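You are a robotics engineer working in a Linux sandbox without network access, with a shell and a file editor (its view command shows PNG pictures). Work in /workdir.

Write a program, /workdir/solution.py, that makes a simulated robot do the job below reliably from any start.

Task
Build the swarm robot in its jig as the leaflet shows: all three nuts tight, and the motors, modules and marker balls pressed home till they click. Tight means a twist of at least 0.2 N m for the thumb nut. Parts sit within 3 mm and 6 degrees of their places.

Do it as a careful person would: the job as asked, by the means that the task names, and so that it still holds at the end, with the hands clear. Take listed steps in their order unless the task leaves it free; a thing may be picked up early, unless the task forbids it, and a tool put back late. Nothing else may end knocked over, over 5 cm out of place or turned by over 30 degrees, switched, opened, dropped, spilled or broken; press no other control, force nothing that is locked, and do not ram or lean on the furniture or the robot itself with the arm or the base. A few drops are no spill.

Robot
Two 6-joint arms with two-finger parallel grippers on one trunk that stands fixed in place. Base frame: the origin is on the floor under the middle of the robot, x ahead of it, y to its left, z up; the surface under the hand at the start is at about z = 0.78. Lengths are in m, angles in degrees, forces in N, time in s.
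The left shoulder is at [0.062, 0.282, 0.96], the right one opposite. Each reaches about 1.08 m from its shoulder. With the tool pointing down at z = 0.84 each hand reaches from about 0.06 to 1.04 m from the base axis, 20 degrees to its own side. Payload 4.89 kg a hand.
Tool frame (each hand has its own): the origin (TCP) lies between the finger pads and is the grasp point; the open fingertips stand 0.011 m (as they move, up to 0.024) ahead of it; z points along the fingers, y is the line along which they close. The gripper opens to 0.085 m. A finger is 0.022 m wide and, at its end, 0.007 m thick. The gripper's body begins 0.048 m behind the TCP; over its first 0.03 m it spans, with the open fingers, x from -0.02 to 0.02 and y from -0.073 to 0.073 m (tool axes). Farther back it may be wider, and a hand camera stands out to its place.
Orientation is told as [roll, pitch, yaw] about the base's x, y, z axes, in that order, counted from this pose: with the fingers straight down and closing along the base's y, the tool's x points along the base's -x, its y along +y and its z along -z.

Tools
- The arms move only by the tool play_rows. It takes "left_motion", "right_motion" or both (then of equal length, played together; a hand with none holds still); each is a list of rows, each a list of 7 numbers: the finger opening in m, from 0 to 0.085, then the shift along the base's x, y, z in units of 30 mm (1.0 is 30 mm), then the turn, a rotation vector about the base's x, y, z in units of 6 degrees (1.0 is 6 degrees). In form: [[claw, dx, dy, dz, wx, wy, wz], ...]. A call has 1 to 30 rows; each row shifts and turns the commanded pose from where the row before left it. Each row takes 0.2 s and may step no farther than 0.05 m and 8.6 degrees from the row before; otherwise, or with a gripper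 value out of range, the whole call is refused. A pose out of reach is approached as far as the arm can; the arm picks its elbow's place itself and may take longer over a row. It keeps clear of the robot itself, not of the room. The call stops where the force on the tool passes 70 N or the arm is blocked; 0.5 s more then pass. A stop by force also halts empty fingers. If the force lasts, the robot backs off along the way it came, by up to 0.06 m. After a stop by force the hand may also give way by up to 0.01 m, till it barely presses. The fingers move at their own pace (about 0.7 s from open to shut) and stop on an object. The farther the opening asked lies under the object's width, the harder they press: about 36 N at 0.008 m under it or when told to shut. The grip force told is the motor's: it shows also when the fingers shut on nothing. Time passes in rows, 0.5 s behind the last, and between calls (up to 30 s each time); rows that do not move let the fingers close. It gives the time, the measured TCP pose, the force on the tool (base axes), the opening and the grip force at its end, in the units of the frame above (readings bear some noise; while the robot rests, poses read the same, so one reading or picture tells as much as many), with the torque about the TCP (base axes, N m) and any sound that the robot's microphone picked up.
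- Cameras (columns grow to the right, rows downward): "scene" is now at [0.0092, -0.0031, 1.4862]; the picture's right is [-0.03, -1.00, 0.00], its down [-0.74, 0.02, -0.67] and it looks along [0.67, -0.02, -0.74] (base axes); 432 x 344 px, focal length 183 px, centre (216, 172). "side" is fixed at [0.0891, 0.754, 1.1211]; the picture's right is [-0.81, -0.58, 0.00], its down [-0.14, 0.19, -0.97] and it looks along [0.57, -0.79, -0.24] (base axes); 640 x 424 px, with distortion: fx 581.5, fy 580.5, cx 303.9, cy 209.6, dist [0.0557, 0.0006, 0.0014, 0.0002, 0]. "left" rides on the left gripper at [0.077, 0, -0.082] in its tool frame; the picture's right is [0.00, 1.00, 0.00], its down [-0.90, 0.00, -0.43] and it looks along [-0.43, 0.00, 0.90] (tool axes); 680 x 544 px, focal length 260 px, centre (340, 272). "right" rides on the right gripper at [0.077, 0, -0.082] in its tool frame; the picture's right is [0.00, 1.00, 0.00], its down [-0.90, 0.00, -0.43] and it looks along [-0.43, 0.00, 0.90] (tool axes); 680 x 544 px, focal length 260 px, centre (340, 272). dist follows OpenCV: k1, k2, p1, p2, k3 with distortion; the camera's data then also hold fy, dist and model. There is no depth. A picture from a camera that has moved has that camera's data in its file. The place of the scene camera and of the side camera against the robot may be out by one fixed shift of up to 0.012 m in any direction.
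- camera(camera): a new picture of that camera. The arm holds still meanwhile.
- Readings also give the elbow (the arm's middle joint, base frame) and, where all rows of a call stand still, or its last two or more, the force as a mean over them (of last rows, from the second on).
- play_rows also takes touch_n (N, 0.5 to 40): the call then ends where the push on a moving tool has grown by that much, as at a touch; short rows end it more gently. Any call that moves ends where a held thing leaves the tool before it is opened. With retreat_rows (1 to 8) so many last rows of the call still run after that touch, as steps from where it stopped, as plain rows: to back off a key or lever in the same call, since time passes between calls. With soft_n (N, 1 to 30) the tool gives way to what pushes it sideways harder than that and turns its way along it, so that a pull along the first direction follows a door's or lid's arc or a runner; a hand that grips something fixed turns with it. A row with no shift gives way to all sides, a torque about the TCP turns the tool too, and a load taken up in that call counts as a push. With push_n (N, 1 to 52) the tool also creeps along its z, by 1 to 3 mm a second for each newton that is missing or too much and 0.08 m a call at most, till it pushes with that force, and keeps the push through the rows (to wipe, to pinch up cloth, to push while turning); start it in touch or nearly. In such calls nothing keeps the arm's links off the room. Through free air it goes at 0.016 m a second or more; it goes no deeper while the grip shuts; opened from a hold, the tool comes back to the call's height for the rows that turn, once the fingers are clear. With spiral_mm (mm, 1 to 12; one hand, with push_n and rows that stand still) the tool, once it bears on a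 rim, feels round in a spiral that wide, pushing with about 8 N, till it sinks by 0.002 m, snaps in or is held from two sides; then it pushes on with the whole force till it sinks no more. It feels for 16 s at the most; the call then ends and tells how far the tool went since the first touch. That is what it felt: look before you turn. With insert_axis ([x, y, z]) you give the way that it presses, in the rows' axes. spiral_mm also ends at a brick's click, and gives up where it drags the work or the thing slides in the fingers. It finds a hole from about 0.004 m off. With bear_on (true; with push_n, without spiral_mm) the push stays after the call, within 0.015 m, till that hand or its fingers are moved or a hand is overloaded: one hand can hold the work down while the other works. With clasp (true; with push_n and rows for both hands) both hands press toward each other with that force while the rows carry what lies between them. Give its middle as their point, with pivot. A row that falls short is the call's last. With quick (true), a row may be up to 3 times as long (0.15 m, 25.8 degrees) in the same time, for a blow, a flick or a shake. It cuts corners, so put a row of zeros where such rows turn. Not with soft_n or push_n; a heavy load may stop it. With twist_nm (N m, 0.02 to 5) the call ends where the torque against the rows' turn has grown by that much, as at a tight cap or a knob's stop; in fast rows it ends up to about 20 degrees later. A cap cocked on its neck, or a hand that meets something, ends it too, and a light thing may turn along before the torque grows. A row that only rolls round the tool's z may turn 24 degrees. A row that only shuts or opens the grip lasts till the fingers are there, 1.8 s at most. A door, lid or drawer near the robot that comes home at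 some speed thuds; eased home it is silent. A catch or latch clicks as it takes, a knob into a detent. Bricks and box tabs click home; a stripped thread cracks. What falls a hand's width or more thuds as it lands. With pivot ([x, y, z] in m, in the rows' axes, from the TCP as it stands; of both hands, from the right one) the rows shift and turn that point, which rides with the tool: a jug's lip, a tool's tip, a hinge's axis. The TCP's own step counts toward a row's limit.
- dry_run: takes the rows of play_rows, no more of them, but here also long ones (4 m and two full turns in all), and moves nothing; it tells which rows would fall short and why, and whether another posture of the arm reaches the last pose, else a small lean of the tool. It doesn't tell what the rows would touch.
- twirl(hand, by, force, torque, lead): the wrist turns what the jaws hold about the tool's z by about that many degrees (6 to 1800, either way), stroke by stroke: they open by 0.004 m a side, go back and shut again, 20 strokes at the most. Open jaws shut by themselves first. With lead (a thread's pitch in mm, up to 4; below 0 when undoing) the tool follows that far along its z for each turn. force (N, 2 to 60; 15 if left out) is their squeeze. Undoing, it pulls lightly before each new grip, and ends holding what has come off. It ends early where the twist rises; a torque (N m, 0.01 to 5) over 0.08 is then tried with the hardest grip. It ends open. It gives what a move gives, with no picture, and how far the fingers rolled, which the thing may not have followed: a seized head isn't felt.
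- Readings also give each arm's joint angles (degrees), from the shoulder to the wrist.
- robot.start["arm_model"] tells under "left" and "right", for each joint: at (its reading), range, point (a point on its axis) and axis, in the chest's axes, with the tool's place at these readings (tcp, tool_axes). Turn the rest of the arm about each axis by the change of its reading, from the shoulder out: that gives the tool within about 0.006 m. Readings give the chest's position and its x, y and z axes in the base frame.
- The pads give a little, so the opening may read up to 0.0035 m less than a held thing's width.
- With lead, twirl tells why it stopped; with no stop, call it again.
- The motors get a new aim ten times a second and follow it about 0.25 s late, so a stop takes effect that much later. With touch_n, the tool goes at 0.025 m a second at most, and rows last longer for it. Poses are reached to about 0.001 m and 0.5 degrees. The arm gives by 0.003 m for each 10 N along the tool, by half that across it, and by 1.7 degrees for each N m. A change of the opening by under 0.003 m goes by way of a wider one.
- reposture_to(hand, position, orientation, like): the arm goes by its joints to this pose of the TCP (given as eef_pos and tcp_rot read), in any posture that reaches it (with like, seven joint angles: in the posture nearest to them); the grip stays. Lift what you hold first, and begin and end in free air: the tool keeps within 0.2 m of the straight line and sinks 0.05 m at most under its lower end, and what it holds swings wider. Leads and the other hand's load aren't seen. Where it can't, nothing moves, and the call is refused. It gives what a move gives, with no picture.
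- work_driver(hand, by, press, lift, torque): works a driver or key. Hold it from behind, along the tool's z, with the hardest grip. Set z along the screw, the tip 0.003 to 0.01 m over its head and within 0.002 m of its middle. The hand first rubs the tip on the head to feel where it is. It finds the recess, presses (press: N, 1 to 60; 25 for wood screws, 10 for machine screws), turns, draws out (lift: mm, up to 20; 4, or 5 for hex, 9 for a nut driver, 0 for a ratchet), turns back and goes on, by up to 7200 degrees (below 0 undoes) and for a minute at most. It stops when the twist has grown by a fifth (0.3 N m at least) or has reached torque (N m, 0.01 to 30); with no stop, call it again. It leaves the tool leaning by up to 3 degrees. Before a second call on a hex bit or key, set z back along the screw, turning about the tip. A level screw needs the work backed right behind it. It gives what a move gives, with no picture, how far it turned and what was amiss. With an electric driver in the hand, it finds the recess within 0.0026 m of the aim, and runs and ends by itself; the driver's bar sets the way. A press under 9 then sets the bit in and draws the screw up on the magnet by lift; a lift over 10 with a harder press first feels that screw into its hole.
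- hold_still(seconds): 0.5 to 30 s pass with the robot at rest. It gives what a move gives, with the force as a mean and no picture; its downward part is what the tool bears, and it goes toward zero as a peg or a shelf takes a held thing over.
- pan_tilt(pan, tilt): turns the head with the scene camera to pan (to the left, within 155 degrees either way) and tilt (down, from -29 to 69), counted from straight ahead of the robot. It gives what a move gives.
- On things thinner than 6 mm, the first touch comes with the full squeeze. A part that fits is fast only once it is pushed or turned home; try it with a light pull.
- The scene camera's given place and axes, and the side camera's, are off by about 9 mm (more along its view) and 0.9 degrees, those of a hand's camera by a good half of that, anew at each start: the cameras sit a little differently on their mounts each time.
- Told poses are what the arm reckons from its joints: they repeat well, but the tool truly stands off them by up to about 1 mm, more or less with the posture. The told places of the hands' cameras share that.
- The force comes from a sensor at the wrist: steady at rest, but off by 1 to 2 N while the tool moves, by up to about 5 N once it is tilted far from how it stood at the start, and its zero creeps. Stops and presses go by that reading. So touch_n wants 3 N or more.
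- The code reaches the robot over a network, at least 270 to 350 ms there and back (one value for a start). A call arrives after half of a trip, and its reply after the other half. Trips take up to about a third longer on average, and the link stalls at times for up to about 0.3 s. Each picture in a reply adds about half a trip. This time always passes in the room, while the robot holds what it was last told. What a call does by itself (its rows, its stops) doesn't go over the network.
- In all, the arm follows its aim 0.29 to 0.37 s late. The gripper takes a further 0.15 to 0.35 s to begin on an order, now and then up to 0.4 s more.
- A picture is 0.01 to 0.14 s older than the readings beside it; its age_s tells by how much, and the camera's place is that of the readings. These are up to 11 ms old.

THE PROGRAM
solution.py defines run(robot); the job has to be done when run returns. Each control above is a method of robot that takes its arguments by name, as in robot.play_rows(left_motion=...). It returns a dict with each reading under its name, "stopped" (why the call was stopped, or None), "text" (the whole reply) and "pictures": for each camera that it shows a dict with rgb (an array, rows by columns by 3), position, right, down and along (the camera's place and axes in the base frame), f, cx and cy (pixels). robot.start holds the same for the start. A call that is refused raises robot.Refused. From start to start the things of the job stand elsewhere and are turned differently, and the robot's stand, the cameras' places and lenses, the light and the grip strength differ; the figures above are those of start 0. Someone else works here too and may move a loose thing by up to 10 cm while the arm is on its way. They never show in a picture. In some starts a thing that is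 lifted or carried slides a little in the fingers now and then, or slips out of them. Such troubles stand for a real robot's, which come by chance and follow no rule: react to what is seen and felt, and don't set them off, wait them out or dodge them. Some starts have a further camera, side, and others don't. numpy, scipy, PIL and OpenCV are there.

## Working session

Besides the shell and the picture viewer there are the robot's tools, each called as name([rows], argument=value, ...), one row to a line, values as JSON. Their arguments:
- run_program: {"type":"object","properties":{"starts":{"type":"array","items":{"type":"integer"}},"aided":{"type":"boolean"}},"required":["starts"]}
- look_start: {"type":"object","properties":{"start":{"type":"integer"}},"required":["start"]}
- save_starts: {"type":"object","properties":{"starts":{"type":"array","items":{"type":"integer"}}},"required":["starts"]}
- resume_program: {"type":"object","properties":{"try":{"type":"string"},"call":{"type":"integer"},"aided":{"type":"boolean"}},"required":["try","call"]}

Start 0 reads:
t: 0.0
left_eef_pos: [0.5665, 0.2928, 1.0857]
left_tcp_rot: [-0.1, 0.0, 0.0]
left_force: [0.0, 0.0, 0.0]
left_torque: [0.0, 0.0, 0.0]
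left_grip_width: 0.0853
left_finger_force: 0.1
left_joint angles: [-0.8, 2.3, 0.0, 96.1, 98.3, 89.9, -0.8]
left_elbow: [0.0769, 0.4132, 1.3851]
right_eef_pos: [0.5312, -0.1792, 1.0542]
right_tcp_rot: [0.0, 0.0, 0.0]
right_force: [0.0, 0.0, 0.0]
right_torque: [0.0, 0.0, 0.0]
right_grip_width: 0.0853
right_finger_force: 0.0
right_joint angles: [12.4, 4.0, 0.0, 98.9, 102.9, 90.0, 12.4]
right_elbow: [0.0881, -0.4071, 1.3842]
chest position: [-0.0001, 0.0, 0.9599]
chest axes: [[1.0, -0.0002, 0.0], [0.0002, 1.0, 0.0], [0.0, 0.0, 1.0]]
head pan, tilt: [-1.9, 48.2]
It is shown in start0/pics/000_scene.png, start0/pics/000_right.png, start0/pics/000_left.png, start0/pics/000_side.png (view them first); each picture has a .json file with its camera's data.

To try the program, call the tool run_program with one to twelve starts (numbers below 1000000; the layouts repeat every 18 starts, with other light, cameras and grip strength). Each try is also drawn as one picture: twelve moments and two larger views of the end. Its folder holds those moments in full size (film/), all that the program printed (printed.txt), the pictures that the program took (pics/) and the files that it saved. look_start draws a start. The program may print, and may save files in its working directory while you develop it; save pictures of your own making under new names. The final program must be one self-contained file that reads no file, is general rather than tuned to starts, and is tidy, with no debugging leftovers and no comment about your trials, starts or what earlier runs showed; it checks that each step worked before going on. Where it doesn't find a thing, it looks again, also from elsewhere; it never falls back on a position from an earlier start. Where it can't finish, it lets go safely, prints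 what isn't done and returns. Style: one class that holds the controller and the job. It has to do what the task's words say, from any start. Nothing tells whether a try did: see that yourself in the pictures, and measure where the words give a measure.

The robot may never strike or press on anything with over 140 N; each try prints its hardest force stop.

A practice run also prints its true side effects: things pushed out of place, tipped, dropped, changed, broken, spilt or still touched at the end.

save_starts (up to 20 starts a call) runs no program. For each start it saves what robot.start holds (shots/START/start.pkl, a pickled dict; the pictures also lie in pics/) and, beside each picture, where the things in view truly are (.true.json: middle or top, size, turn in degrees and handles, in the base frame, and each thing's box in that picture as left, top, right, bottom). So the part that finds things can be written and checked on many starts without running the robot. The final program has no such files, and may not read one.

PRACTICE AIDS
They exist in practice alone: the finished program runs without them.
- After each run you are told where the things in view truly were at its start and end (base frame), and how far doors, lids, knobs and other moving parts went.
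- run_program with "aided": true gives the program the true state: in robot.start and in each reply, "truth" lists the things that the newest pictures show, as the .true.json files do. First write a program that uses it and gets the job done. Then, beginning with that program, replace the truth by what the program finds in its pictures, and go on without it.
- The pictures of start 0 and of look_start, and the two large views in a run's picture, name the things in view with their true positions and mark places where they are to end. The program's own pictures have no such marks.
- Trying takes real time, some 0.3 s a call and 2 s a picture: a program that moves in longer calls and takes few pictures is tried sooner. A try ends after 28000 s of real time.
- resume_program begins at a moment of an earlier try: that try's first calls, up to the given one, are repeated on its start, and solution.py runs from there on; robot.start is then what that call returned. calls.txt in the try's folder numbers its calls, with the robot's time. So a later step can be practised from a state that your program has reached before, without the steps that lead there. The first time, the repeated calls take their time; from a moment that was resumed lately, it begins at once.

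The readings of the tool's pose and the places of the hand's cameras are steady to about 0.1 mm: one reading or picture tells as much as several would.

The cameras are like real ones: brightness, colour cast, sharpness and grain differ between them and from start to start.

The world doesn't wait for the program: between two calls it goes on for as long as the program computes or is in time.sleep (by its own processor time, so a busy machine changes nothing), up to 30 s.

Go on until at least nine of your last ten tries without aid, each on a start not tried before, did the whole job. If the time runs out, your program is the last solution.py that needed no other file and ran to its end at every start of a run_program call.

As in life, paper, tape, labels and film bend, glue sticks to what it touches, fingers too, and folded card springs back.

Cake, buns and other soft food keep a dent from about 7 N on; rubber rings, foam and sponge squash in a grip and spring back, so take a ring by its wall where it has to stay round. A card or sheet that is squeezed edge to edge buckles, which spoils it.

```bash
cd /workdir; ls -laR . | head -50; nproc; free -g; cat start0/pics/*.json
```

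```text
.:
total 16
drwxr-xr-x  4 agent agent 4096 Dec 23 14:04 .
drwxr-xr-x 22 root  root  4096 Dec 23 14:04 ..
drwxr-xr-x  2 agent agent 4096 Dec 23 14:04 pics
drwxr-xr-x  3 agent agent 4096 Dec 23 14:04 start0

./pics:
total 8
drwxr-xr-x 2 agent agent 4096 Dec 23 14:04 .
drwxr-xr-x 4 agent agent 4096 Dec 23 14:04 ..

./start0:
total 12
drwxr-xr-x 3 agent agent 4096 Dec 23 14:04 .
drwxr-xr-x 4 agent agent 4096 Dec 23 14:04 ..
drwxr-xr-x 2 agent agent 4096 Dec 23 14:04 pics

./start0/pics:
total 1520
drwxr-xr-x 2 agent agent   4096 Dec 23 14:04 .
drwxr-xr-x 3 agent agent   4096 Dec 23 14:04 ..
-rw-r--r-- 1 agent agent    195 Jan  1  1970 000_left.json
-rw-r--r-- 1 agent agent 497160 Jan  1  1970 000_left.png
-rw-r--r-- 1 agent agent    192 Jan  1  1970 000_right.json
-rw-r--r-- 1 agent agent 436314 Jan  1  1970 000_right.png
-rw-r--r-- 1 agent agent    198 Jan  1  1970 000_scene.json
-rw-r--r-- 1 agent agent 241497 Jan  1  1970 000_scene.png
-rw-r--r-- 1 agent agent    274 Jan  1  1970 000_side.json
-rw-r--r-- 1 agent agent 348949 Jan  1  1970 000_side.png
2
               total        used        free      shared  buff/cache   available
Mem:               3           0           3           0           0           3
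Swap:              0           0           0
{"position": [0.4903, 0.292, 1.1667], "right": [0.0002, 1.0, -0.0017], "down": [0.9032, 0.0005, 0.4293], "along": [0.4293, -0.0016, -0.9032], "f": 259.9, "cx": 340.0, "cy": 272.0, "age_s": 0.094}{"position": [0.455, -0.1794, 1.1356], "right": [0.0011, 1.0, -0.0002], "down": [0.9028, -0.001, 0.43], "along": [0.43, -0.0006, -0.9028], "f": 259.9, "cx": 340.0, "cy": 272.0, "age_s": 0.111}{"position": [0.0092, -0.0031, 1.4862], "right": [-0.0328, -0.9995, 0.0], "down": [-0.7446, 0.0245, -0.667], "along": [0.6667, -0.0219, -0.745], "f": 183.3, "cx": 216.0, "cy": 172.0, "age_s": 0.099}{"position": [0.0891, 0.754, 1.1211], "right": [-0.8122, -0.5834, 0.0], "down": [-0.1394, 0.194, -0.9711], "along": [0.5665, -0.7887, -0.2389], "f": 581.5, "cx": 303.9, "cy": 209.6, "fy": 580.5, "dist": [0.0557, 0.0006, 0.0014, 0.0002, 0], "model": "radial", "age_s": 0.107}
```

View /workdir/start0/pics/000_scene.png

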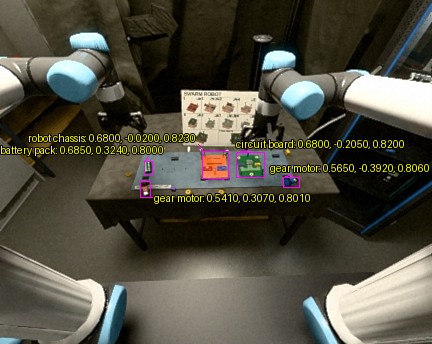

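View /workdir/start0/pics/000_right.png

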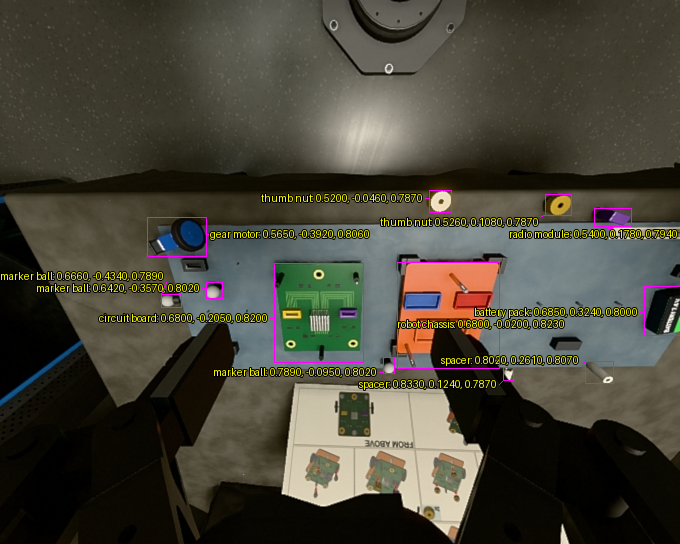

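View /workdir/start0/pics/000_left.png

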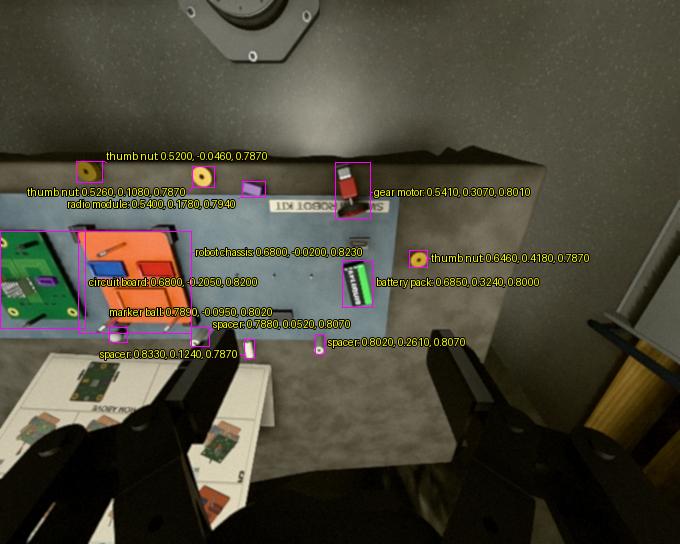

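View /workdir/start0/pics/000_side.png

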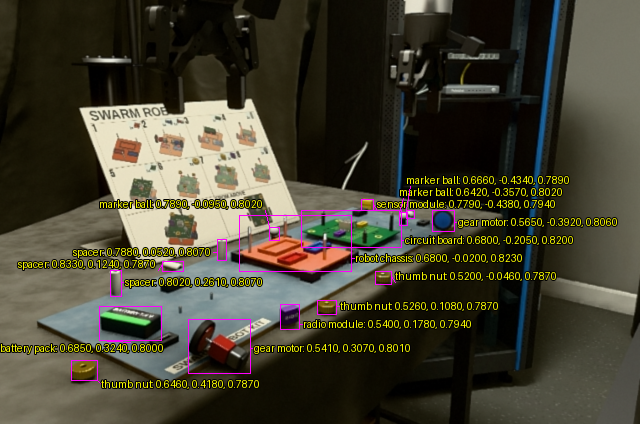

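save_starts(starts=[0,1,2,3,4,5,6,7,8,9,10,11,12,13,14,15,16,17])

```text
shots/0: start.pkl, pics/000_scene.true.json, pics/000_right.true.json, pics/000_left.true.json, pics/000_side.true.json
shots/1: start.pkl, pics/000_scene.true.json, pics/000_right.true.json, pics/000_left.true.json, pics/000_side.true.json
shots/2: start.pkl, pics/000_scene.true.json, pics/000_right.true.json, pics/000_left.true.json, pics/000_side.true.json
shots/3: start.pkl, pics/000_scene.true.json, pics/000_right.true.json, pics/000_left.true.json, pics/000_side.true.json
shots/4: start.pkl, pics/000_scene.true.json, pics/000_right.true.json, pics/000_left.true.json, pics/000_side.true.json
shots/5: start.pkl, pics/000_scene.true.json, pics/000_right.true.json, pics/000_left.true.json, pics/000_side.true.json
shots/6: start.pkl, pics/000_scene.true.json, pics/000_right.true.json, pics/000_left.true.json, pics/000_side.true.json
shots/7: start.pkl, pics/000_scene.true.json, pics/000_right.true.json, pics/000_left.true.json, pics/000_side.true.json
shots/8: start.pkl, pics/000_scene.true.json, pics/000_right.true.json, pics/000_left.true.json, pics/000_side.true.json
shots/9: start.pkl, pics/000_scene.true.json, pics/000_right.true.json, pics/000_left.true.json, pics/000_side.true.json
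shots/10: start.pkl, pics/000_scene.true.json, pics/000_right.true.json, pics/000_left.true.json, pics/000_side.true.json
shots/11: start.pkl, pics/000_scene.true.json, pics/000_right.true.json, pics/000_left.true.json, pics/000_side.true.json
shots/12: start.pkl, pics/000_scene.true.json, pics/000_right.true.json, pics/000_left.true.json, pics/000_side.true.json
shots/13: start.pkl, pics/000_scene.true.json, pics/000_right.true.json, pics/000_left.true.json, pics/000_side.true.json
shots/14: start.pkl, pics/000_scene.true.json, pics/000_right.true.json, pics/000_left.true.json, pics/000_side.true.json
shots/15: start.pkl, pics/000_scene.true.json, pics/000_right.true.json, pics/000_left.true.json, pics/000_side.true.json
shots/16: start.pkl, pics/000_scene.true.json, pics/000_right.true.json, pics/000_left.true.json, pics/000_side.true.json
shots/17: start.pkl, pics/000_scene.true.json, pics/000_right.true.json, pics/000_left.true.json, pics/000_side.true.json
```

```bash
cd /workdir; ls shots/0 shots/0/pics; cat shots/0/pics/000_side.true.json; echo; python3 -c "
import pickle
d=pickle.load(open('shots/0/start.pkl','rb'))
for k,v in d.items():
    if k=='pictures':
        for c,p in v.items(): print(c,{a:(b if a!='rgb' else b.shape) for a,b in p.items()})
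    else: print(k,repr(v))
"; python3 -V; pip list 2>/dev/null; which gcc g++ cc
```

```text
shots/0:
pics
start.pkl

shots/0/pics:
000_left.json
000_left.png
000_left.true.json
000_right.json
000_right.png
000_right.true.json
000_scene.json
000_scene.png
000_scene.true.json
000_side.json
000_side.png
000_side.true.json
{"time_s": 0.0, "things": [{"name": "battery pack", "centre": [0.685, 0.324, 0.8], "size": [0.072, 0.034, 0.022], "yaw": -166.0, "tilt": 0, "foot_top_z": [0.789, 0.811], "box": [99, 306, 161, 340]}, {"name": "spacer", "centre": [0.833, 0.124, 0.787], "size": [0.014, 0.013, 0.036], "yaw": -90.0, "tilt": 90, "foot_top_z": [0.777, 0.796], "box": [162, 261, 183, 271]}, {"name": "spacer", "centre": [0.788, 0.052, 0.807], "size": [0.014, 0.013, 0.036], "yaw": -62.0, "tilt": 0, "foot_top_z": [0.789, 0.825], "box": [217, 239, 226, 260]}, {"name": "spacer", "centre": [0.802, 0.261, 0.807], "size": [0.014, 0.013, 0.036], "yaw": -138.0, "tilt": 0, "foot_top_z": [0.789, 0.825], "box": [110, 270, 121, 296]}, {"name": "circuit board", "centre": [0.68, -0.205, 0.82], "size": [0.124, 0.156, 0.041], "yaw": -90.0, "tilt": 0, "foot_top_z": [0.799, 0.84], "box": [301, 210, 401, 247]}, {"name": "gear motor", "centre": [0.541, 0.307, 0.801], "size": [0.065, 0.044, 0.044], "yaw": -165.0, "tilt": 21, "foot_top_z": [0.769, 0.833], "box": [188, 319, 250, 373]}, {"name": "gear motor", "centre": [0.565, -0.392, 0.806], "size": [0.065, 0.044, 0.044], "yaw": 110.0, "tilt": 94, "foot_top_z": [0.776, 0.835], "box": [432, 210, 454, 231]}, {"name": "thumb nut", "centre": [0.526, 0.108, 0.787], "size": [0.026, 0.025, 0.014], "yaw": -78.0, "tilt": 0, "foot_top_z": [0.78, 0.794], "box": [317, 300, 336, 314]}, {"name": "thumb nut", "centre": [0.52, -0.046, 0.787], "size": [0.026, 0.025, 0.014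], "yaw": -125.0, "tilt": 0, "foot_top_z": [0.78, 0.794], "box": [375, 271, 391, 284]}, {"name": "thumb nut", "centre": [0.646, 0.418, 0.787], "size": [0.026, 0.025, 0.014], "yaw": 120.0, "tilt": 0, "foot_top_z": [0.78, 0.794], "box": [71, 360, 97, 380]}, {"name": "radio module", "centre": [0.54, 0.178, 0.794], "size": [0.024, 0.013, 0.028], "yaw": 73.0, "tilt": 0, "foot_top_z": [0.78, 0.808], "box": [280, 304, 299, 329]}, {"name": "sensor module", "centre": [0.779, -0.438, 0.794], "size": [0.024, 0.013, 0.028], "yaw": -168.0, "tilt": 0, "foot_top_z": [0.78, 0.808], "box": [361, 199, 373, 210]}, {"name": "marker ball", "centre": [0.642, -0.357, 0.802], "size": [0.019, 0.019, 0.026], "yaw": 110.0, "tilt": 0, "foot_top_z": [0.789, 0.815], "box": [399, 212, 407, 225]}, {"name": "marker ball", "centre": [0.666, -0.434, 0.789], "size": [0.019, 0.019, 0.026], "yaw": 175.0, "tilt": 80, "foot_top_z": [0.774, 0.804], "box": [406, 210, 414, 218]}, {"name": "marker ball", "centre": [0.789, -0.095, 0.802], "size": [0.019, 0.019, 0.026], "yaw": 114.0, "tilt": 0, "foot_top_z": [0.789, 0.815], "box": [269, 227, 279, 240]}, {"name": "robot chassis", "centre": [0.68, -0.02, 0.823], "size": [0.128, 0.16, 0.06], "yaw": -90.0, "tilt": 0, "foot_top_z": [0.793, 0.853], "box": [239, 215, 351, 271]}]}
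stopped None
text 't: 0.0\nleft_eef_pos: [0.5665, 0.2928, 1.0857]\nleft_tcp_rot: [-0.1, 0.0, 0.0]\nleft_force: [0.0, 0.0, 0.0]\nleft_torque: [0.0, 0.0, 0.0]\nleft_grip_width: 0.0853\nleft_finger_force: 0.1\nleft_joint angles: [-0.8, 2.3, 0.0, 96.1, 98.3, 89.9, -0.8]\nleft_elbow: [0.0769, 0.4132, 1.3851]\nright_eef_pos: [0.5312, -0.1792, 1.0542]\nright_tcp_rot: [0.0, 0.0, 0.0]\nright_force: [0.0, 0.0, 0.0]\nright_torque: [0.0, 0.0, 0.0]\nright_grip_width: 0.0853\nright_finger_force: 0.0\nright_joint angles: [12.4, 4.0, 0.0, 98.9, 102.9, 90.0, 12.4]\nright_elbow: [0.0881, -0.4071, 1.3842]\nchest position: [-0.0001, 0.0, 0.9599]\nchest axes: [[1.0, -0.0002, 0.0], [0.0002, 1.0, 0.0], [0.0, 0.0, 1.0]]\nhead pan, tilt: [-1.9, 48.2]'
t 0.0
left_eef_pos [0.5665, 0.2928, 1.0857]
left_tcp_rot [-0.1, 0.0, 0.0]
left_force [0.0, 0.0, 0.0]
left_torque [0.0, 0.0, 0.0]
left_grip_width 0.0853
left_finger_force 0.1
left_joint angles [-0.8, 2.3, 0.0, 96.1, 98.3, 89.9, -0.8]
left_elbow [0.0769, 0.4132, 1.3851]
right_eef_pos [0.5312, -0.1792, 1.0542]
right_tcp_rot [0.0, 0.0, 0.0]
right_force [0.0, 0.0, 0.0]
right_torque [0.0, 0.0, 0.0]
right_grip_width 0.0853
right_finger_force 0.0
right_joint angles [12.4, 4.0, 0.0, 98.9, 102.9, 90.0, 12.4]
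right_elbow [0.0881, -0.4071, 1.3842]
chest position [-0.0001, 0.0, 0.9599]
chest axes [[1.0, -0.0002, 0.0], [0.0002, 1.0, 0.0], [0.0, 0.0, 1.0]]
head pan, tilt [-1.9, 48.2]
scene {'position': array([ 0.0092, -0.0031,  1.4862]), 'right': array([-0.0328, -0.9995,  0.    ]), 'down': array([-0.7446,  0.0245, -0.667 ]), 'along': array([ 0.6667, -0.0219, -0.745 ]), 'f': 183.3, 'cx': 216.0, 'cy': 172.0, 'age_s': 0.099, 'rgb': (344, 432, 3)}
right {'position': array([ 0.455 , -0.1794,  1.1356]), 'right': array([ 1.1e-03,  1.0e+00, -2.0e-04]), 'down': array([ 0.9028, -0.001 ,  0.43  ]), 'along': array([ 4.300e-01, -6.000e-04, -9.028e-01]), 'f': 259.9, 'cx': 340.0, 'cy': 272.0, 'age_s': 0.111, 'rgb': (544, 680, 3)}
left {'position': array([0.4903, 0.292 , 1.1667]), 'right': array([ 2.0e-04,  1.0e+00, -1.7e-03]), 'down': array([9.032e-01, 5.000e-04, 4.293e-01]), 'along': array([ 0.4293, -0.0016, -0.9032]), 'f': 259.9, 'cx': 340.0, 'cy': 272.0, 'age_s': 0.094, 'rgb': (544, 680, 3)}
side {'position': array([0.0891, 0.754 , 1.1211]), 'right': array([-0.8122, -0.5834,  0.    ]), 'down': array([-0.1394,  0.194 , -0.9711]), 'along': array([ 0.5665, -0.7887, -0.2389]), 'f': 581.5, 'cx': 303.9, 'cy': 209.6, 'fy': 580.5, 'dist': array([0.0557, 0.0006, 0.0014, 0.0002, 0.    ]), 'model': 'radial', 'age_s': 0.107, 'rgb': (424, 640, 3)}
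arm_model {'left': {'at': [-0.8, 2.29, 0.0, 96.06, 98.31, 89.92, -0.77], 'range': [[-170.0, 170.0], [-95.0, 112.0], [0.0, 0.0], [2.0, 164.0], [-66.0, 273.0], [-170.0, 170.0], [-175.0, 175.0]], 'point': [[0.06, 0.42, 0.0], [0.0619, 0.282, 0.0], [0.0619, 0.282, 0.0], [0.0771, 0.4132, 0.4247], [0.4649, 0.4186, 0.3678], [0.4666, 0.2916, 0.3678], [0.5666, 0.2929, 0.2677]], 'axis': [[0.0, 0.0, -1.0], [-0.0139, 0.9999, 0.0], [0.0, 0.0, 0.0], [-0.0139, 0.9999, 0.0], [0.0139, -0.9999, 0.0], [0.9999, 0.0139, -0.0007], [0.0006, 0.0015, 1.0]], 'slides': [False, False, False, False, False, False, False], 'tcp': [0.5665, 0.2927, 0.1257], 'tool_axes': [[-1.0, -0.0004, 0.0006], [-0.0004, 1.0, -0.0015], [-0.0006, -0.0015, -1.0]]}, 'right': {'at': [12.4, 4.04, 0.0, 98.9, 102.95, 89.99, 12.43], 'range': [[-170.0, 170.0], [-95.0, 112.0], [0.0, 0.0], [2.0, 164.0], [-66.0, 273.0], [-170.0, 170.0], [-175.0, 175.0]], 'point': [[0.06, -0.42, 0.0], [0.0304, -0.2852, 0.0], [0.0304, -0.2852, 0.0], [0.0877, -0.4067, 0.4239], [0.4609, -0.3247, 0.3362], [0.4336, -0.2007, 0.3362], [0.5313, -0.1792, 0.2362]], 'axis': [[0.0, 0.0, 1.0], [-0.2147, 0.9767, 0.0], [0.0, 0.0, 0.0], [-0.2147, 0.9767, 0.0], [0.2147, -0.9767, 0.0], [-0.9767, -0.2147, -0.0003], [0.0002, 0.0003, -1.0]], 'slides': [False, False, False, False, False, False, False], 'tcp': [0.5313, -0.1791, 0.0942], 'tool_axes': [[-1.0, 0.0006, -0.0002], [0.0006, 1.0, 0.0003], [0.0002, 0.0003, -1.0]]}}
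Python 3.13.15which: no gcc in (/usr/local/sbin:/usr/local/bin:/usr/sbin:/usr/bin:/sbin:/bin)
which: no g++ in (/usr/local/sbin:/usr/local/bin:/usr/sbin:/usr/bin:/sbin:/bin)
which: no cc in (/usr/local/sbin:/usr/local/bin:/usr/sbin:/usr/bin:/sbin:/bin)
```

```bash
cd /workdir; python3 -c "
import numpy, scipy, cv2, PIL; print(numpy.__version__, scipy.__version__, cv2.__version__, PIL.__version__)
import pkgutil; print([m.name for m in pkgutil.iter_modules() if 'site-packages' in str(m.module_finder)])
"
cat > showtruth.py <<'E'
import json,glob,pickle,sys
for s in range(18):
    T={}
    for f in glob.glob(f'shots/{s}/pics/*.true.json'):
        for t in json.load(open(f))['things']:
            T[(t['name'],tuple(t['centre']))]=t
    d=pickle.load(open(f'shots/{s}/start.pkl','rb'))
    print('START',s,len(T),d['left_eef_pos'],d['right_eef_pos'],d['left_tcp_rot'],d['right_tcp_rot'],d['chest position'],d['head pan, tilt'],list(d['pictures']))
    for k in sorted(T):
        t=T[k]; print('  ',t['name'],t['centre'],t['yaw'],t['tilt'], t['size'] if s<3 else '', [x for x in t if x not in ('name','centre','size','yaw','tilt','foot_top_z','box')] or '')
E
python3 showtruth.py | head -130
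```

```text
2.3.5 1.16.1 4.12.0 12.3.0
['OpenGL', 'PIL', 'absl', 'etils', 'fsspec', 'glfw', 'importlib_resources', 'mujoco', 'numpy', 'scipy', 'typing_extensions', 'zipp']
START 0 16 [0.5665, 0.2928, 1.0857] [0.5312, -0.1792, 1.0542] [-0.1, 0.0, 0.0] [0.0, 0.0, 0.0] [-0.0001, 0.0, 0.9599] [-1.9, 48.2] ['scene', 'right', 'left', 'side']
   battery pack [0.685, 0.324, 0.8] -166.0 0 [0.072, 0.034, 0.022] 
   circuit board [0.68, -0.205, 0.82] -90.0 0 [0.124, 0.156, 0.041] 
   gear motor [0.541, 0.307, 0.801] -165.0 21 [0.065, 0.044, 0.044] 
   gear motor [0.565, -0.392, 0.806] 110.0 94 [0.065, 0.044, 0.044] 
   marker ball [0.642, -0.357, 0.802] 110.0 0 [0.019, 0.019, 0.026] 
   marker ball [0.666, -0.434, 0.789] 175.0 80 [0.019, 0.019, 0.026] 
   marker ball [0.789, -0.095, 0.802] 114.0 0 [0.019, 0.019, 0.026] 
   radio module [0.54, 0.178, 0.794] 73.0 0 [0.024, 0.013, 0.028] 
   robot chassis [0.68, -0.02, 0.823] -90.0 0 [0.128, 0.16, 0.06] 
   sensor module [0.779, -0.438, 0.794] -168.0 0 [0.024, 0.013, 0.028] 
   spacer [0.788, 0.052, 0.807] -62.0 0 [0.014, 0.013, 0.036] 
   spacer [0.802, 0.261, 0.807] -138.0 0 [0.014, 0.013, 0.036] 
   spacer [0.833, 0.124, 0.787] -90.0 90 [0.014, 0.013, 0.036] 
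   thumb nut [0.52, -0.046, 0.787] -125.0 0 [0.026, 0.025, 0.014] 
   thumb nut [0.526, 0.108, 0.787] -78.0 0 [0.026, 0.025, 0.014] 
   thumb nut [0.646, 0.418, 0.787] 120.0 0 [0.026, 0.025, 0.014] 
START 1 16 [0.4692, 0.3062, 1.1063] [0.5913, -0.2498, 1.1032] [0.0, -0.1, 0.0] [0.0, -0.1, -0.3] [-0.0, -0.0001, 0.9599] [-3.5, 45.3] ['scene', 'right', 'left', 'side']
   battery pack [0.66, 0.389, 0.791] -133.0 0 [0.072, 0.034, 0.022] 
   circuit board [0.73, -0.255, 0.82] -90.0 0 [0.124, 0.156, 0.041] 
   gear motor [0.651, -0.425, 0.809] 148.0 5 [0.065, 0.044, 0.044] 
   gear motor [0.822, 0.259, 0.805] -38.0 12 [0.065, 0.044, 0.044] 
   marker ball [0.577, -0.177, 0.793] 111.0 0 [0.019, 0.019, 0.026] 
   marker ball [0.609, -0.252, 0.802] 122.0 0 [0.019, 0.019, 0.026] 
   marker ball [0.731, -0.413, 0.802] -4.0 0 [0.019, 0.019, 0.026] 
   radio module [0.654, 0.075, 0.803] 105.0 0 [0.024, 0.013, 0.028] 
   robot chassis [0.73, -0.07, 0.823] -90.0 0 [0.128, 0.16, 0.06] 
   sensor module [0.575, -0.291, 0.794] 65.0 0 [0.024, 0.013, 0.028] 
   spacer [0.572, 0.231, 0.798] 132.0 0 [0.014, 0.013, 0.036] 
   spacer [0.74, 0.357, 0.798] -123.0 0 [0.014, 0.013, 0.036] 
   spacer [0.83, -0.18, 0.807] -1.0 0 [0.014, 0.013, 0.036] 
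   thumb nut [0.587, 0.314, 0.787] 3.0 0 [0.026, 0.025, 0.014] 
   thumb nut [0.706, 0.091, 0.796] 88.0 0 [0.026, 0.025, 0.014] 
   thumb nut [0.744, 0.252, 0.796] -45.0 0 [0.026, 0.025, 0.014] 
START 2 16 [0.6236, 0.3155, 1.0669] [0.5989, -0.2703, 1.1084] [0.0, 0.0, 0.0] [0.0, 0.0, -0.1] [0.0001, 0.0001, 0.9601] [2.7, 47.4] ['scene', 'right', 'left', 'side']
   battery pack [0.689, 0.449, 0.8] -170.0 0 [0.072, 0.034, 0.022] 
   circuit board [0.68, -0.105, 0.82] -90.0 0 [0.124, 0.156, 0.041] 
   gear motor [0.736, 0.354, 0.805] -159.0 12 [0.065, 0.044, 0.044] 
   gear motor [0.789, -0.316, 0.801] -83.0 3 [0.065, 0.044, 0.044] 
   marker ball [0.599, -0.353, 0.793] -1.0 0 [0.019, 0.019, 0.026] 
   marker ball [0.67, -0.25, 0.802] -151.0 0 [0.019, 0.019, 0.026] 
   marker ball [0.723, -0.251, 0.802] 56.0 0 [0.019, 0.019, 0.026] 
   radio module [0.762, 0.219, 0.803] 87.0 0 [0.024, 0.013, 0.028] 
   robot chassis [0.68, 0.08, 0.823] -90.0 0 [0.128, 0.16, 0.06] 
   sensor module [0.716, -0.35, 0.792] 10.0 90 [0.024, 0.013, 0.028] 
   spacer [0.525, -0.01, 0.787] 90.0 90 [0.014, 0.013, 0.036] 
   spacer [0.778, 0.26, 0.807] 13.0 0 [0.014, 0.013, 0.036] 
   spacer [0.79, 0.217, 0.807] 177.0 0 [0.014, 0.013, 0.036] 
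   thumb nut [0.528, 0.262, 0.787] 146.0 0 [0.026, 0.025, 0.014] 
   thumb nut [0.541, 0.071, 0.791] 96.0 43 [0.026, 0.025, 0.014] 
   thumb nut [0.802, 0.118, 0.796] -152.0 0 [0.026, 0.025, 0.014] 
START 3 16 [0.5246, 0.1984, 1.0487] [0.6233, -0.3434, 1.0632] [0.0, 0.0, 0.0] [0.0, 0.0, 0.0] [-0.0, -0.0, 0.96] [0.1, 49.8] ['scene', 'right', 'left', 'side']
   battery pack [0.539, 0.346, 0.797] 27.0 11  
   circuit board [0.63, -0.255, 0.82] -90.0 0  
   gear motor [0.515, 0.19, 0.801] 23.0 3  
   gear motor [0.679, -0.38, 0.805] 76.0 12  
   marker ball [0.475, -0.347, 0.793] 87.0 0  
   marker ball [0.478, -0.147, 0.793] 168.0 0  
   marker ball [0.756, -0.211, 0.802] -134.0 0  
   radio module [0.555, 0.064, 0.803] 32.0 0  
   robot chassis [0.63, -0.07, 0.823] -90.0 0  
   sensor module [0.504, -0.289, 0.803] 14.0 0  
   spacer [0.486, -0.067, 0.798] 151.0 0  
   spacer [0.508, 0.041, 0.807] -91.0 0  
   spacer [0.707, 0.222, 0.807] -112.0 0  
   thumb nut [0.617, 0.233, 0.796] 24.0 0  
   thumb nut [0.712, 0.266, 0.796] -40.0 0  
   thumb nut [0.748, -0.134, 0.796] -154.0 0  
START 4 16 [0.5229, 0.2006, 1.1127] [0.5361, -0.3177, 1.1314] [0.0, 0.1, 0.0] [-0.1, 0.0, 0.0] [-0.0001, 0.0001, 0.9601] [-3.0, 40.1] ['scene', 'right', 'left', 'side']
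   battery pack [0.588, 0.358, 0.8] -145.0 0  
   circuit board [0.68, -0.205, 0.82] -90.0 0  
   gear motor [0.537, 0.142, 0.801] 148.0 21  
   gear motor [0.688, -0.337, 0.805] -142.0 12  
   marker ball [0.577, -0.277, 0.802] 149.0 0  
   marker ball [0.618, -0.483, 0.793] -34.0 0  
   marker ball [0.804, -0.128, 0.802] 180.0 0  
   radio module [0.776, 0.411, 0.792] -21.0 90  
   robot chassis [0.68, -0.02, 0.823] -90.0 0  
   sensor module [0.521, -0.124, 0.794] 173.0 0  
   spacer [0.564, 0.292, 0.807] -138.0 0  
   spacer [0.728, 0.144, 0.807] 147.0 0  
   spacer [0.806, -0.062, 0.807] 42.0 0  
   thumb nut [0.552, -0.041, 0.796] -24.0 0  
   thumb nut [0.722, 0.244, 0.796] 145.0 0  
   thumb nut [0.802, 0.114, 0.796] -142.0 0  
START 5 16 [0.5512, 0.3856, 1.0773] [0.5519, -0.0966, 1.0592] [0.0, -0.2, 0.0] [0.0, 0.0, 0.0] [-0.0001, -0.0002, 0.96] [12.3, 33.6] ['scene', 'right', 'left', 'side']
   battery pack [0.639, 0.506, 0.796] 61.0 8  
   circuit board [0.73, -0.105, 0.82] -90.0 0  
   gear motor [0.669, 0.376, 0.805] 6.0 90  
   gear motor [0.838, -0.334, 0.801] 119.0 21  
   marker ball [0.584, 0.02, 0.793] 86.0 0  
   marker ball [0.586, -0.04, 0.789] -74.0 80  
   marker ball [0.632, -0.376, 0.793] -55.0 0  
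   radio module [0.72, 0.511, 0.794] -177.0 0  
   robot chassis [0.73, 0.08, 0.823] -90.0 0  
   sensor module [0.58, -0.333, 0.794] 81.0 0  
   spacer [0.617, 0.103, 0.807] -88.0 0  
   spacer [0.852, 0.165, 0.807] -130.0 0  
   spacer [0.857, 0.061, 0.807] 142.0 0  
   thumb nut [0.578, 0.326, 0.787] -59.0 0  
   thumb nut [0.591, 0.276, 0.789] -169.0 20  
   thumb nut [0.73, 0.425, 0.796] 47.0 0  
START 6 16 [0.5601, 0.2437, 1.0964] [0.53, -0.1817, 1.0915] [0.0, 0.0, 0.0] [0.0, 0.1, 0.1] [0.0001, 0.0001, 0.9599] [-2.3, 48.9] ['scene', 'right', 'left', 'side']
   battery pack [0.612, 0.2, 0.8] -119.0 0  
   circuit board [0.63, -0.155, 0.82] -90.0 0  
   gear motor [0.701, -0.38, 0.801] 24.0 21  
   gear motor [0.717, 0.382, 0.805] 145.0 12  
   marker ball [0.476, -0.063, 0.793] -8.0 0  
   marker ball [0.525, -0.086, 0.802] 129.0 0  
   marker ball [0.609, -0.306, 0.802] -95.0 0  
   radio module [0.67, 0.136, 0.803] -180.0 0  
   robot chassis [0.63, 0.03, 0.823] -90.0 0  
   sensor module [0.542, -0.365, 0.803] -84.0 0  
   spacer [0.604, -0.068, 0.807] -147.0 0  
   spacer [0.64, 0.415, 0.807] 150.0 0  
   spacer [0.751, 0.161, 0.807] 8.0 0  
   thumb nut [0.47, 0.007, 0.787] -122.0 0  
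   thumb nut [0.52, 0.266, 0.796] 146.0 0  
   thumb nut [0.742, 0.005, 0.796] -168.0 0  
START 7 16 [0.4984, 0.2572, 1.1214] [0.5357, -0.1656, 1.0779] [-0.1, 0.1, 0.0] [0.1, 0.0, -0.1] [0.0001, -0.0001, 0.96] [7.1, 39.4] ['scene', 'right', 'left', 'side']
   battery pack [0.752, 0.349, 0.8] 113.0 0  
   circuit board [0.63, -0.155, 0.82] -90.0 0  
   gear motor [0.644, 0.168, 0.805] -141.0 12  
   gear motor [0.698, -0.426, 0.796] 142.0 12  
   marker ball [0.486, -0.218, 0.789] -74.0 80  
   marker ball [0.586, -0.416, 0.793] -107.0 0  
   marker ball [0.755, -0.295, 0.802] -50.0 0  
   radio module [0.521, 0.451, 0.794] 14.0 0  
   robot chassis [0.63, 0.03, 0.823] -90.0 0  
   sensor module [0.633, -0.354, 0.803] -164.0 0  Traceback (most recent call last):
  File "/workdir/showtruth.py", line 8, in <module>
    print('START',s,len(T),d['left_eef_pos'],d['right_eef_pos'],d['left_tcp_rot'],d['right_tcp_rot'],d['chest position'],d['head pan, tilt'],list(d['pictures']))
    ~~~~~^^^^^^^^^^^^^^^^^^^^^^^^^^^^^^^^^^^^^^^^^^^^^^^^^^^^^^^^^^^^^^^^^^^^^^^^^^^^^^^^^^^^^^^^^^^^^^^^^^^^^^^^^^^^^^^^^^^^^^^^^^^^^^^^^^^^^^^^^^^^^^^^^^^^^^^^
BrokenPipeError: [Errno 32] Broken pipe
```

```bash
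cd /workdir; python3 showtruth.py | tail -n +120
```

```text
START 7 16 [0.4984, 0.2572, 1.1214] [0.5357, -0.1656, 1.0779] [-0.1, 0.1, 0.0] [0.1, 0.0, -0.1] [0.0001, -0.0001, 0.96] [7.1, 39.4] ['scene', 'right', 'left', 'side']
   battery pack [0.752, 0.349, 0.8] 113.0 0  
   circuit board [0.63, -0.155, 0.82] -90.0 0  
   gear motor [0.644, 0.168, 0.805] -141.0 12  
   gear motor [0.698, -0.426, 0.796] 142.0 12  
   marker ball [0.486, -0.218, 0.789] -74.0 80  
   marker ball [0.586, -0.416, 0.793] -107.0 0  
   marker ball [0.755, -0.295, 0.802] -50.0 0  
   radio module [0.521, 0.451, 0.794] 14.0 0  
   robot chassis [0.63, 0.03, 0.823] -90.0 0  
   sensor module [0.633, -0.354, 0.803] -164.0 0  
   spacer [0.599, 0.424, 0.807] 162.0 0  
   spacer [0.651, 0.422, 0.807] 162.0 0  
   spacer [0.749, -0.01, 0.807] -131.0 0  
   thumb nut [0.518, 0.297, 0.796] -19.0 0  
   thumb nut [0.715, 0.426, 0.796] 87.0 0  
   thumb nut [0.722, 0.142, 0.796] 33.0 0  
START 8 16 [0.5698, 0.3159, 1.0651] [0.5776, -0.1654, 1.089] [0.0, 0.0, 0.0] [0.0, 0.1, 0.0] [0.0002, 0.0, 0.9599] [-2.4, 34.9] ['scene', 'right', 'left', 'side']
   battery pack [0.752, 0.49, 0.8] 41.0 0  
   circuit board [0.68, -0.055, 0.82] -90.0 0  
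   gear motor [0.586, -0.305, 0.796] -22.0 12  
   gear motor [0.602, 0.265, 0.805] 167.0 12  
   marker ball [0.535, -0.169, 0.789] -100.0 80  
   marker ball [0.653, 0.035, 0.802] 36.0 0  
   marker ball [0.716, -0.265, 0.802] 10.0 0  
   radio module [0.713, 0.566, 0.794] 81.0 0  
   robot chassis [0.68, 0.13, 0.823] -90.0 0  
   sensor module [0.685, -0.186, 0.803] -21.0 0  
   spacer [0.525, 0.282, 0.798] 82.0 0  
   spacer [0.537, 0.447, 0.798] -34.0 0  
   spacer [0.617, 0.499, 0.807] 135.0 0  
   thumb nut [0.566, 0.503, 0.796] 67.0 0  
   thumb nut [0.608, 0.445, 0.796] 163.0 0  
   thumb nut [0.796, 0.01, 0.796] 30.0 0  
START 9 16 [0.6062, 0.3983, 1.0456] [0.5445, -0.1332, 1.1158] [0.0, 0.0, 0.0] [0.0, 0.0, 0.0] [0.0, 0.0001, 0.96] [-2.2, 49.0] ['scene', 'right', 'left', 'side']
   battery pack [0.653, 0.353, 0.8] 36.0 0  
   circuit board [0.63, -0.205, 0.82] -90.0 0  
   gear motor [0.521, -0.4, 0.801] -81.0 3  
   gear motor [0.727, 0.14, 0.805] 109.0 12  
   marker ball [0.461, -0.408, 0.793] -38.0 0  
   marker ball [0.475, -0.178, 0.793] 94.0 0  
   marker ball [0.716, -0.304, 0.802] -141.0 0  
   radio module [0.486, 0.059, 0.794] 69.0 0  
   robot chassis [0.63, -0.02, 0.823] -90.0 0  
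   sensor module [0.697, -0.445, 0.794] -10.0 0  
   spacer [0.471, 0.187, 0.798] -101.0 0  
   spacer [0.581, 0.09, 0.807] -30.0 0  
   spacer [0.648, 0.442, 0.798] -162.0 0  
   thumb nut [0.488, 0.33, 0.789] 154.0 16  
   thumb nut [0.491, 0.232, 0.791] 99.0 42  
   thumb nut [0.663, 0.097, 0.796] -43.0 0  
START 10 16 [0.53, 0.1799, 1.1012] [0.5262, -0.1928, 1.0774] [0.0, 0.0, -0.1] [0.0, 0.0, 0.0] [0.0, 0.0001, 0.9598] [-1.4, 51.8] ['scene', 'right', 'left', 'side']
   battery pack [0.703, 0.409, 0.8] 64.0 0  
   circuit board [0.58, -0.155, 0.82] -90.0 0  
   gear motor [0.444, 0.317, 0.801] -57.0 3  
   gear motor [0.613, -0.426, 0.796] -30.0 12  
   marker ball [0.416, -0.305, 0.793] -179.0 0  
   marker ball [0.604, -0.354, 0.802] -122.0 0  
   marker ball [0.705, -0.434, 0.793] -107.0 0  
   radio module [0.454, 0.16, 0.803] -141.0 0  
   robot chassis [0.58, 0.03, 0.823] -90.0 0  
   sensor module [0.546, -0.403, 0.794] 68.0 0  
   spacer [0.473, 0.194, 0.807] 83.0 0  
   spacer [0.55, 0.391, 0.807] 31.0 0  
   spacer [0.626, 0.12, 0.807] -31.0 0  
   thumb nut [0.629, 0.415, 0.796] 146.0 0  
   thumb nut [0.632, 0.163, 0.796] -83.0 0  
   thumb nut [0.699, 0.097, 0.796] 75.0 0  
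START 11 16 [0.6083, 0.2945, 1.0421] [0.5064, -0.2401, 1.1325] [0.0, 0.0, 0.0] [0.1, 0.0, -0.1] [-0.0003, 0.0001, 0.9599] [-2.0, 52.9] ['scene', 'right', 'left', 'side']
   battery pack [0.582, 0.263, 0.8] 118.0 0  
   circuit board [0.53, -0.205, 0.82] -90.0 0  
   gear motor [0.462, 0.397, 0.796] -178.0 12  
   gear motor [0.566, -0.478, 0.796] 0.0 12  
   marker ball [0.385, -0.237, 0.793] 77.0 0  
   marker ball [0.387, -0.099, 0.793] -3.0 0  
   marker ball [0.645, -0.149, 0.802] 83.0 0  
   radio module [0.41, 0.222, 0.803] -100.0 0  
   robot chassis [0.53, -0.02, 0.823] -90.0 0  
   sensor module [0.407, -0.283, 0.803] 167.0 0  
   spacer [0.387, 0.395, 0.787] -135.0 90  
   spacer [0.416, 0.074, 0.807] 155.0 0  
   spacer [0.63, 0.1, 0.807] 26.0 0  
   thumb nut [0.388, 0.266, 0.789] -170.0 17  
   thumb nut [0.493, 0.181, 0.796] 6.0 0  
   thumb nut [0.649, -0.025, 0.796] 92.0 0  
START 12 16 [0.5516, 0.0987, 1.0711] [0.5522, -0.3119, 1.0464] [0.0, 0.0, 0.0] [-0.1, 0.0, 0.2] [0.0002, 0.0002, 0.9602] [-0.4, 39.0] ['scene', 'right', 'left', 'side']
   battery pack [0.493, 0.116, 0.799] 117.0 14  
   circuit board [0.63, -0.205, 0.82] -90.0 0  
   gear motor [0.492, -0.357, 0.801] -4.0 21  
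   gear motor [0.665, 0.25, 0.805] 0.0 12  
   marker ball [0.496, -0.455, 0.793] -15.0 0  
   marker ball [0.586, -0.352, 0.802] -124.0 0  
   marker ball [0.684, -0.452, 0.793] 149.0 0  
   radio module [0.742, 0.067, 0.803] 82.0 0  
   robot chassis [0.63, -0.02, 0.823] -90.0 0  
   sensor module [0.514, -0.3, 0.803] -116.0 0  
   spacer [0.49, 0.352, 0.798] 115.0 0  
   spacer [0.529, -0.109, 0.807] -36.0 0  
   spacer [0.679, 0.361, 0.807] -149.0 0  
   thumb nut [0.531, 0.269, 0.796] 107.0 0  
   thumb nut [0.561, 0.393, 0.792] -174.0 90  
   thumb nut [0.573, 0.1, 0.796] 120.0 0  
START 13 16 [0.4888, 0.3436, 1.0512] [0.5456, -0.1281, 1.1383] [0.0, 0.0, 0.0] [0.0, 0.0, 0.0] [-0.0001, 0.0001, 0.96] [5.8, 58.4] ['scene', 'right', 'left', 'side']
   battery pack [0.691, 0.533, 0.791] -14.0 0  
   circuit board [0.58, -0.105, 0.82] -90.0 0  
   gear motor [0.504, -0.361, 0.796] -69.0 12  
   gear motor [0.618, 0.342, 0.805] 89.0 12  
   marker ball [0.47, -0.01, 0.802] 26.0 0  
   marker ball [0.663, -0.211, 0.802] 101.0 0  
   marker ball [0.686, -0.17, 0.802] 127.0 0  
   radio module [0.674, 0.22, 0.803] 42.0 0  
   robot chassis [0.58, 0.08, 0.823] -90.0 0  
   sensor module [0.457, -0.284, 0.803] -113.0 0  
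   spacer [0.431, -0.017, 0.798] 65.0 0  
   spacer [0.465, 0.093, 0.807] 61.0 0  
   spacer [0.597, 0.525, 0.798] 130.0 0  
   thumb nut [0.518, 0.228, 0.796] 12.0 0  
   thumb nut [0.551, 0.297, 0.796] 176.0 0  
   thumb nut [0.621, 0.451, 0.796] -139.0 0  
START 14 16 [0.599, 0.3426, 1.0724] [0.5304, -0.1801, 1.1272] [0.0, 0.0, 0.0] [0.0, 0.1, 0.0] [0.0001, 0.0, 0.9599] [8.3, 47.5] ['scene', 'right', 'left', 'side']
   battery pack [0.675, 0.417, 0.8] -7.0 0  
   circuit board [0.68, -0.105, 0.82] -90.0 0  
   gear motor [0.544, 0.408, 0.801] 173.0 21  
   gear motor [0.549, -0.233, 0.801] -31.0 21  
   marker ball [0.525, 0.019, 0.793] 53.0 0  
   marker ball [0.659, -0.234, 0.802] 94.0 0  
   marker ball [0.809, -0.153, 0.802] -82.0 0  
   radio module [0.645, 0.469, 0.803] -176.0 0  
   robot chassis [0.68, 0.08, 0.823] -90.0 0  
   sensor module [0.694, -0.347, 0.786] -167.0 90  
   spacer [0.524, 0.159, 0.798] -47.0 0  
   spacer [0.544, 0.5, 0.787] -162.0 90  
   spacer [0.712, 0.468, 0.807] -140.0 0  
   thumb nut [0.555, 0.323, 0.796] 178.0 0  
   thumb nut [0.659, 0.226, 0.796] 113.0 0  
   thumb nut [0.775, 0.35, 0.796] -94.0 0  
START 15 16 [0.5316, 0.2835, 1.0917] [0.6091, -0.189, 1.092] [0.0, -0.1, 0.0] [0.0, 0.0, 0.0] [0.0001, 0.0001, 0.9601] [5.2, 47.8] ['scene', 'right', 'left', 'side']
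   battery pack [0.527, 0.314, 0.791] -83.0 0  
   circuit board [0.68, -0.055, 0.82] -90.0 0  
   gear motor [0.723, 0.415, 0.805] -158.0 12  
   gear motor [0.775, -0.309, 0.796] -129.0 12  
   marker ball [0.561, -0.25, 0.802] -168.0 0  
   marker ball [0.632, -0.324, 0.793] -68.0 0  
   marker ball [0.803, -0.167, 0.802] 27.0 0  
   radio module [0.658, 0.562, 0.794] -54.0 0  
   robot chassis [0.68, 0.13, 0.823] -90.0 0  
   sensor module [0.523, -0.109, 0.786] -83.0 90  
   spacer [0.683, 0.233, 0.807] -100.0 0  
   spacer [0.689, 0.317, 0.807] -105.0 0  
   spacer [0.748, 0.529, 0.807] -170.0 0  
   thumb nut [0.541, 0.239, 0.79] 81.0 41  
   thumb nut [0.605, 0.228, 0.796] 27.0 0  
   thumb nut [0.644, 0.442, 0.796] -80.0 0  
START 16 16 [0.6145, 0.1055, 1.0495] [0.6018, -0.306, 1.0871] [-0.1, -0.2, -0.1] [0.0, 0.0, 0.0] [-0.0001, -0.0001, 0.9599] [-5.0, 52.0] ['scene', 'right', 'left', 'side']
   battery pack [0.626, 0.175, 0.8] 40.0 0  
   circuit board [0.58, -0.255, 0.82] -90.0 0  
   gear motor [0.514, -0.52, 0.796] -166.0 12  
   gear motor [0.514, 0.344, 0.801] -95.0 3  
   marker ball [0.423, -0.296, 0.793] -22.0 0  
   marker ball [0.425, -0.144, 0.793] 34.0 0  
   marker ball [0.55, -0.434, 0.802] -123.0 0  
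   radio module [0.451, 0.158, 0.803] -93.0 0  
   robot chassis [0.58, -0.07, 0.823] -90.0 0  
   sensor module [0.652, -0.492, 0.794] 4.0 0  
   spacer [0.424, 0.058, 0.798] -48.0 0  
   spacer [0.569, 0.353, 0.787] 4.0 90  
   spacer [0.59, 0.394, 0.787] 160.0 90  
   thumb nut [0.436, 0.114, 0.787] 180.0 0  
   thumb nut [0.483, 0.236, 0.796] -125.0 0  
   thumb nut [0.696, -0.019, 0.796] -49.0 0  
START 17 16 [0.5361, 0.1619, 1.1406] [0.636, -0.3339, 1.0389] [0.0, 0.0, 0.0] [0.0, 0.0, -0.1] [0.0, -0.0, 0.96] [-0.9, 45.2] ['scene', 'right', 'left', 'side']
   battery pack [0.82, 0.44, 0.797] 5.0 19  
   circuit board [0.73, -0.155, 0.82] -90.0 0  
   gear motor [0.6, -0.342, 0.801] -178.0 3  
   gear motor [0.654, 0.269, 0.805] 79.0 12  
   marker ball [0.572, -0.265, 0.793] 149.0 0  
   marker ball [0.572, -0.056, 0.793] -125.0 0  
   marker ball [0.61, -0.073, 0.802] 0.0 0  
   radio module [0.813, 0.386, 0.803] -162.0 0  
   robot chassis [0.73, 0.03, 0.823] -90.0 0  
   sensor module [0.637, -0.425, 0.794] -74.0 0  
   spacer [0.583, 0.02, 0.798] -80.0 0  
   spacer [0.607, -0.122, 0.807] -165.0 0  
   spacer [0.83, 0.319, 0.807] 101.0 0  
   thumb nut [0.63, 0.415, 0.796] 90.0 0  
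   thumb nut [0.686, 0.143, 0.796] 31.0 0  
   thumb nut [0.84, 0.097, 0.796] 120.0 0  
```

```bash
cd /workdir; python3 -c "
from PIL import Image
import glob
W=Image.new('RGB',(640*3,424*2))
for i,s in enumerate([1,2,3,5,7,9]):
    W.paste(Image.open(f'shots/{s}/pics/000_side.png'),((i%3)*640,(i//3)*424))
W.save('pics/m.png')
"
```

```text
(no output)
```

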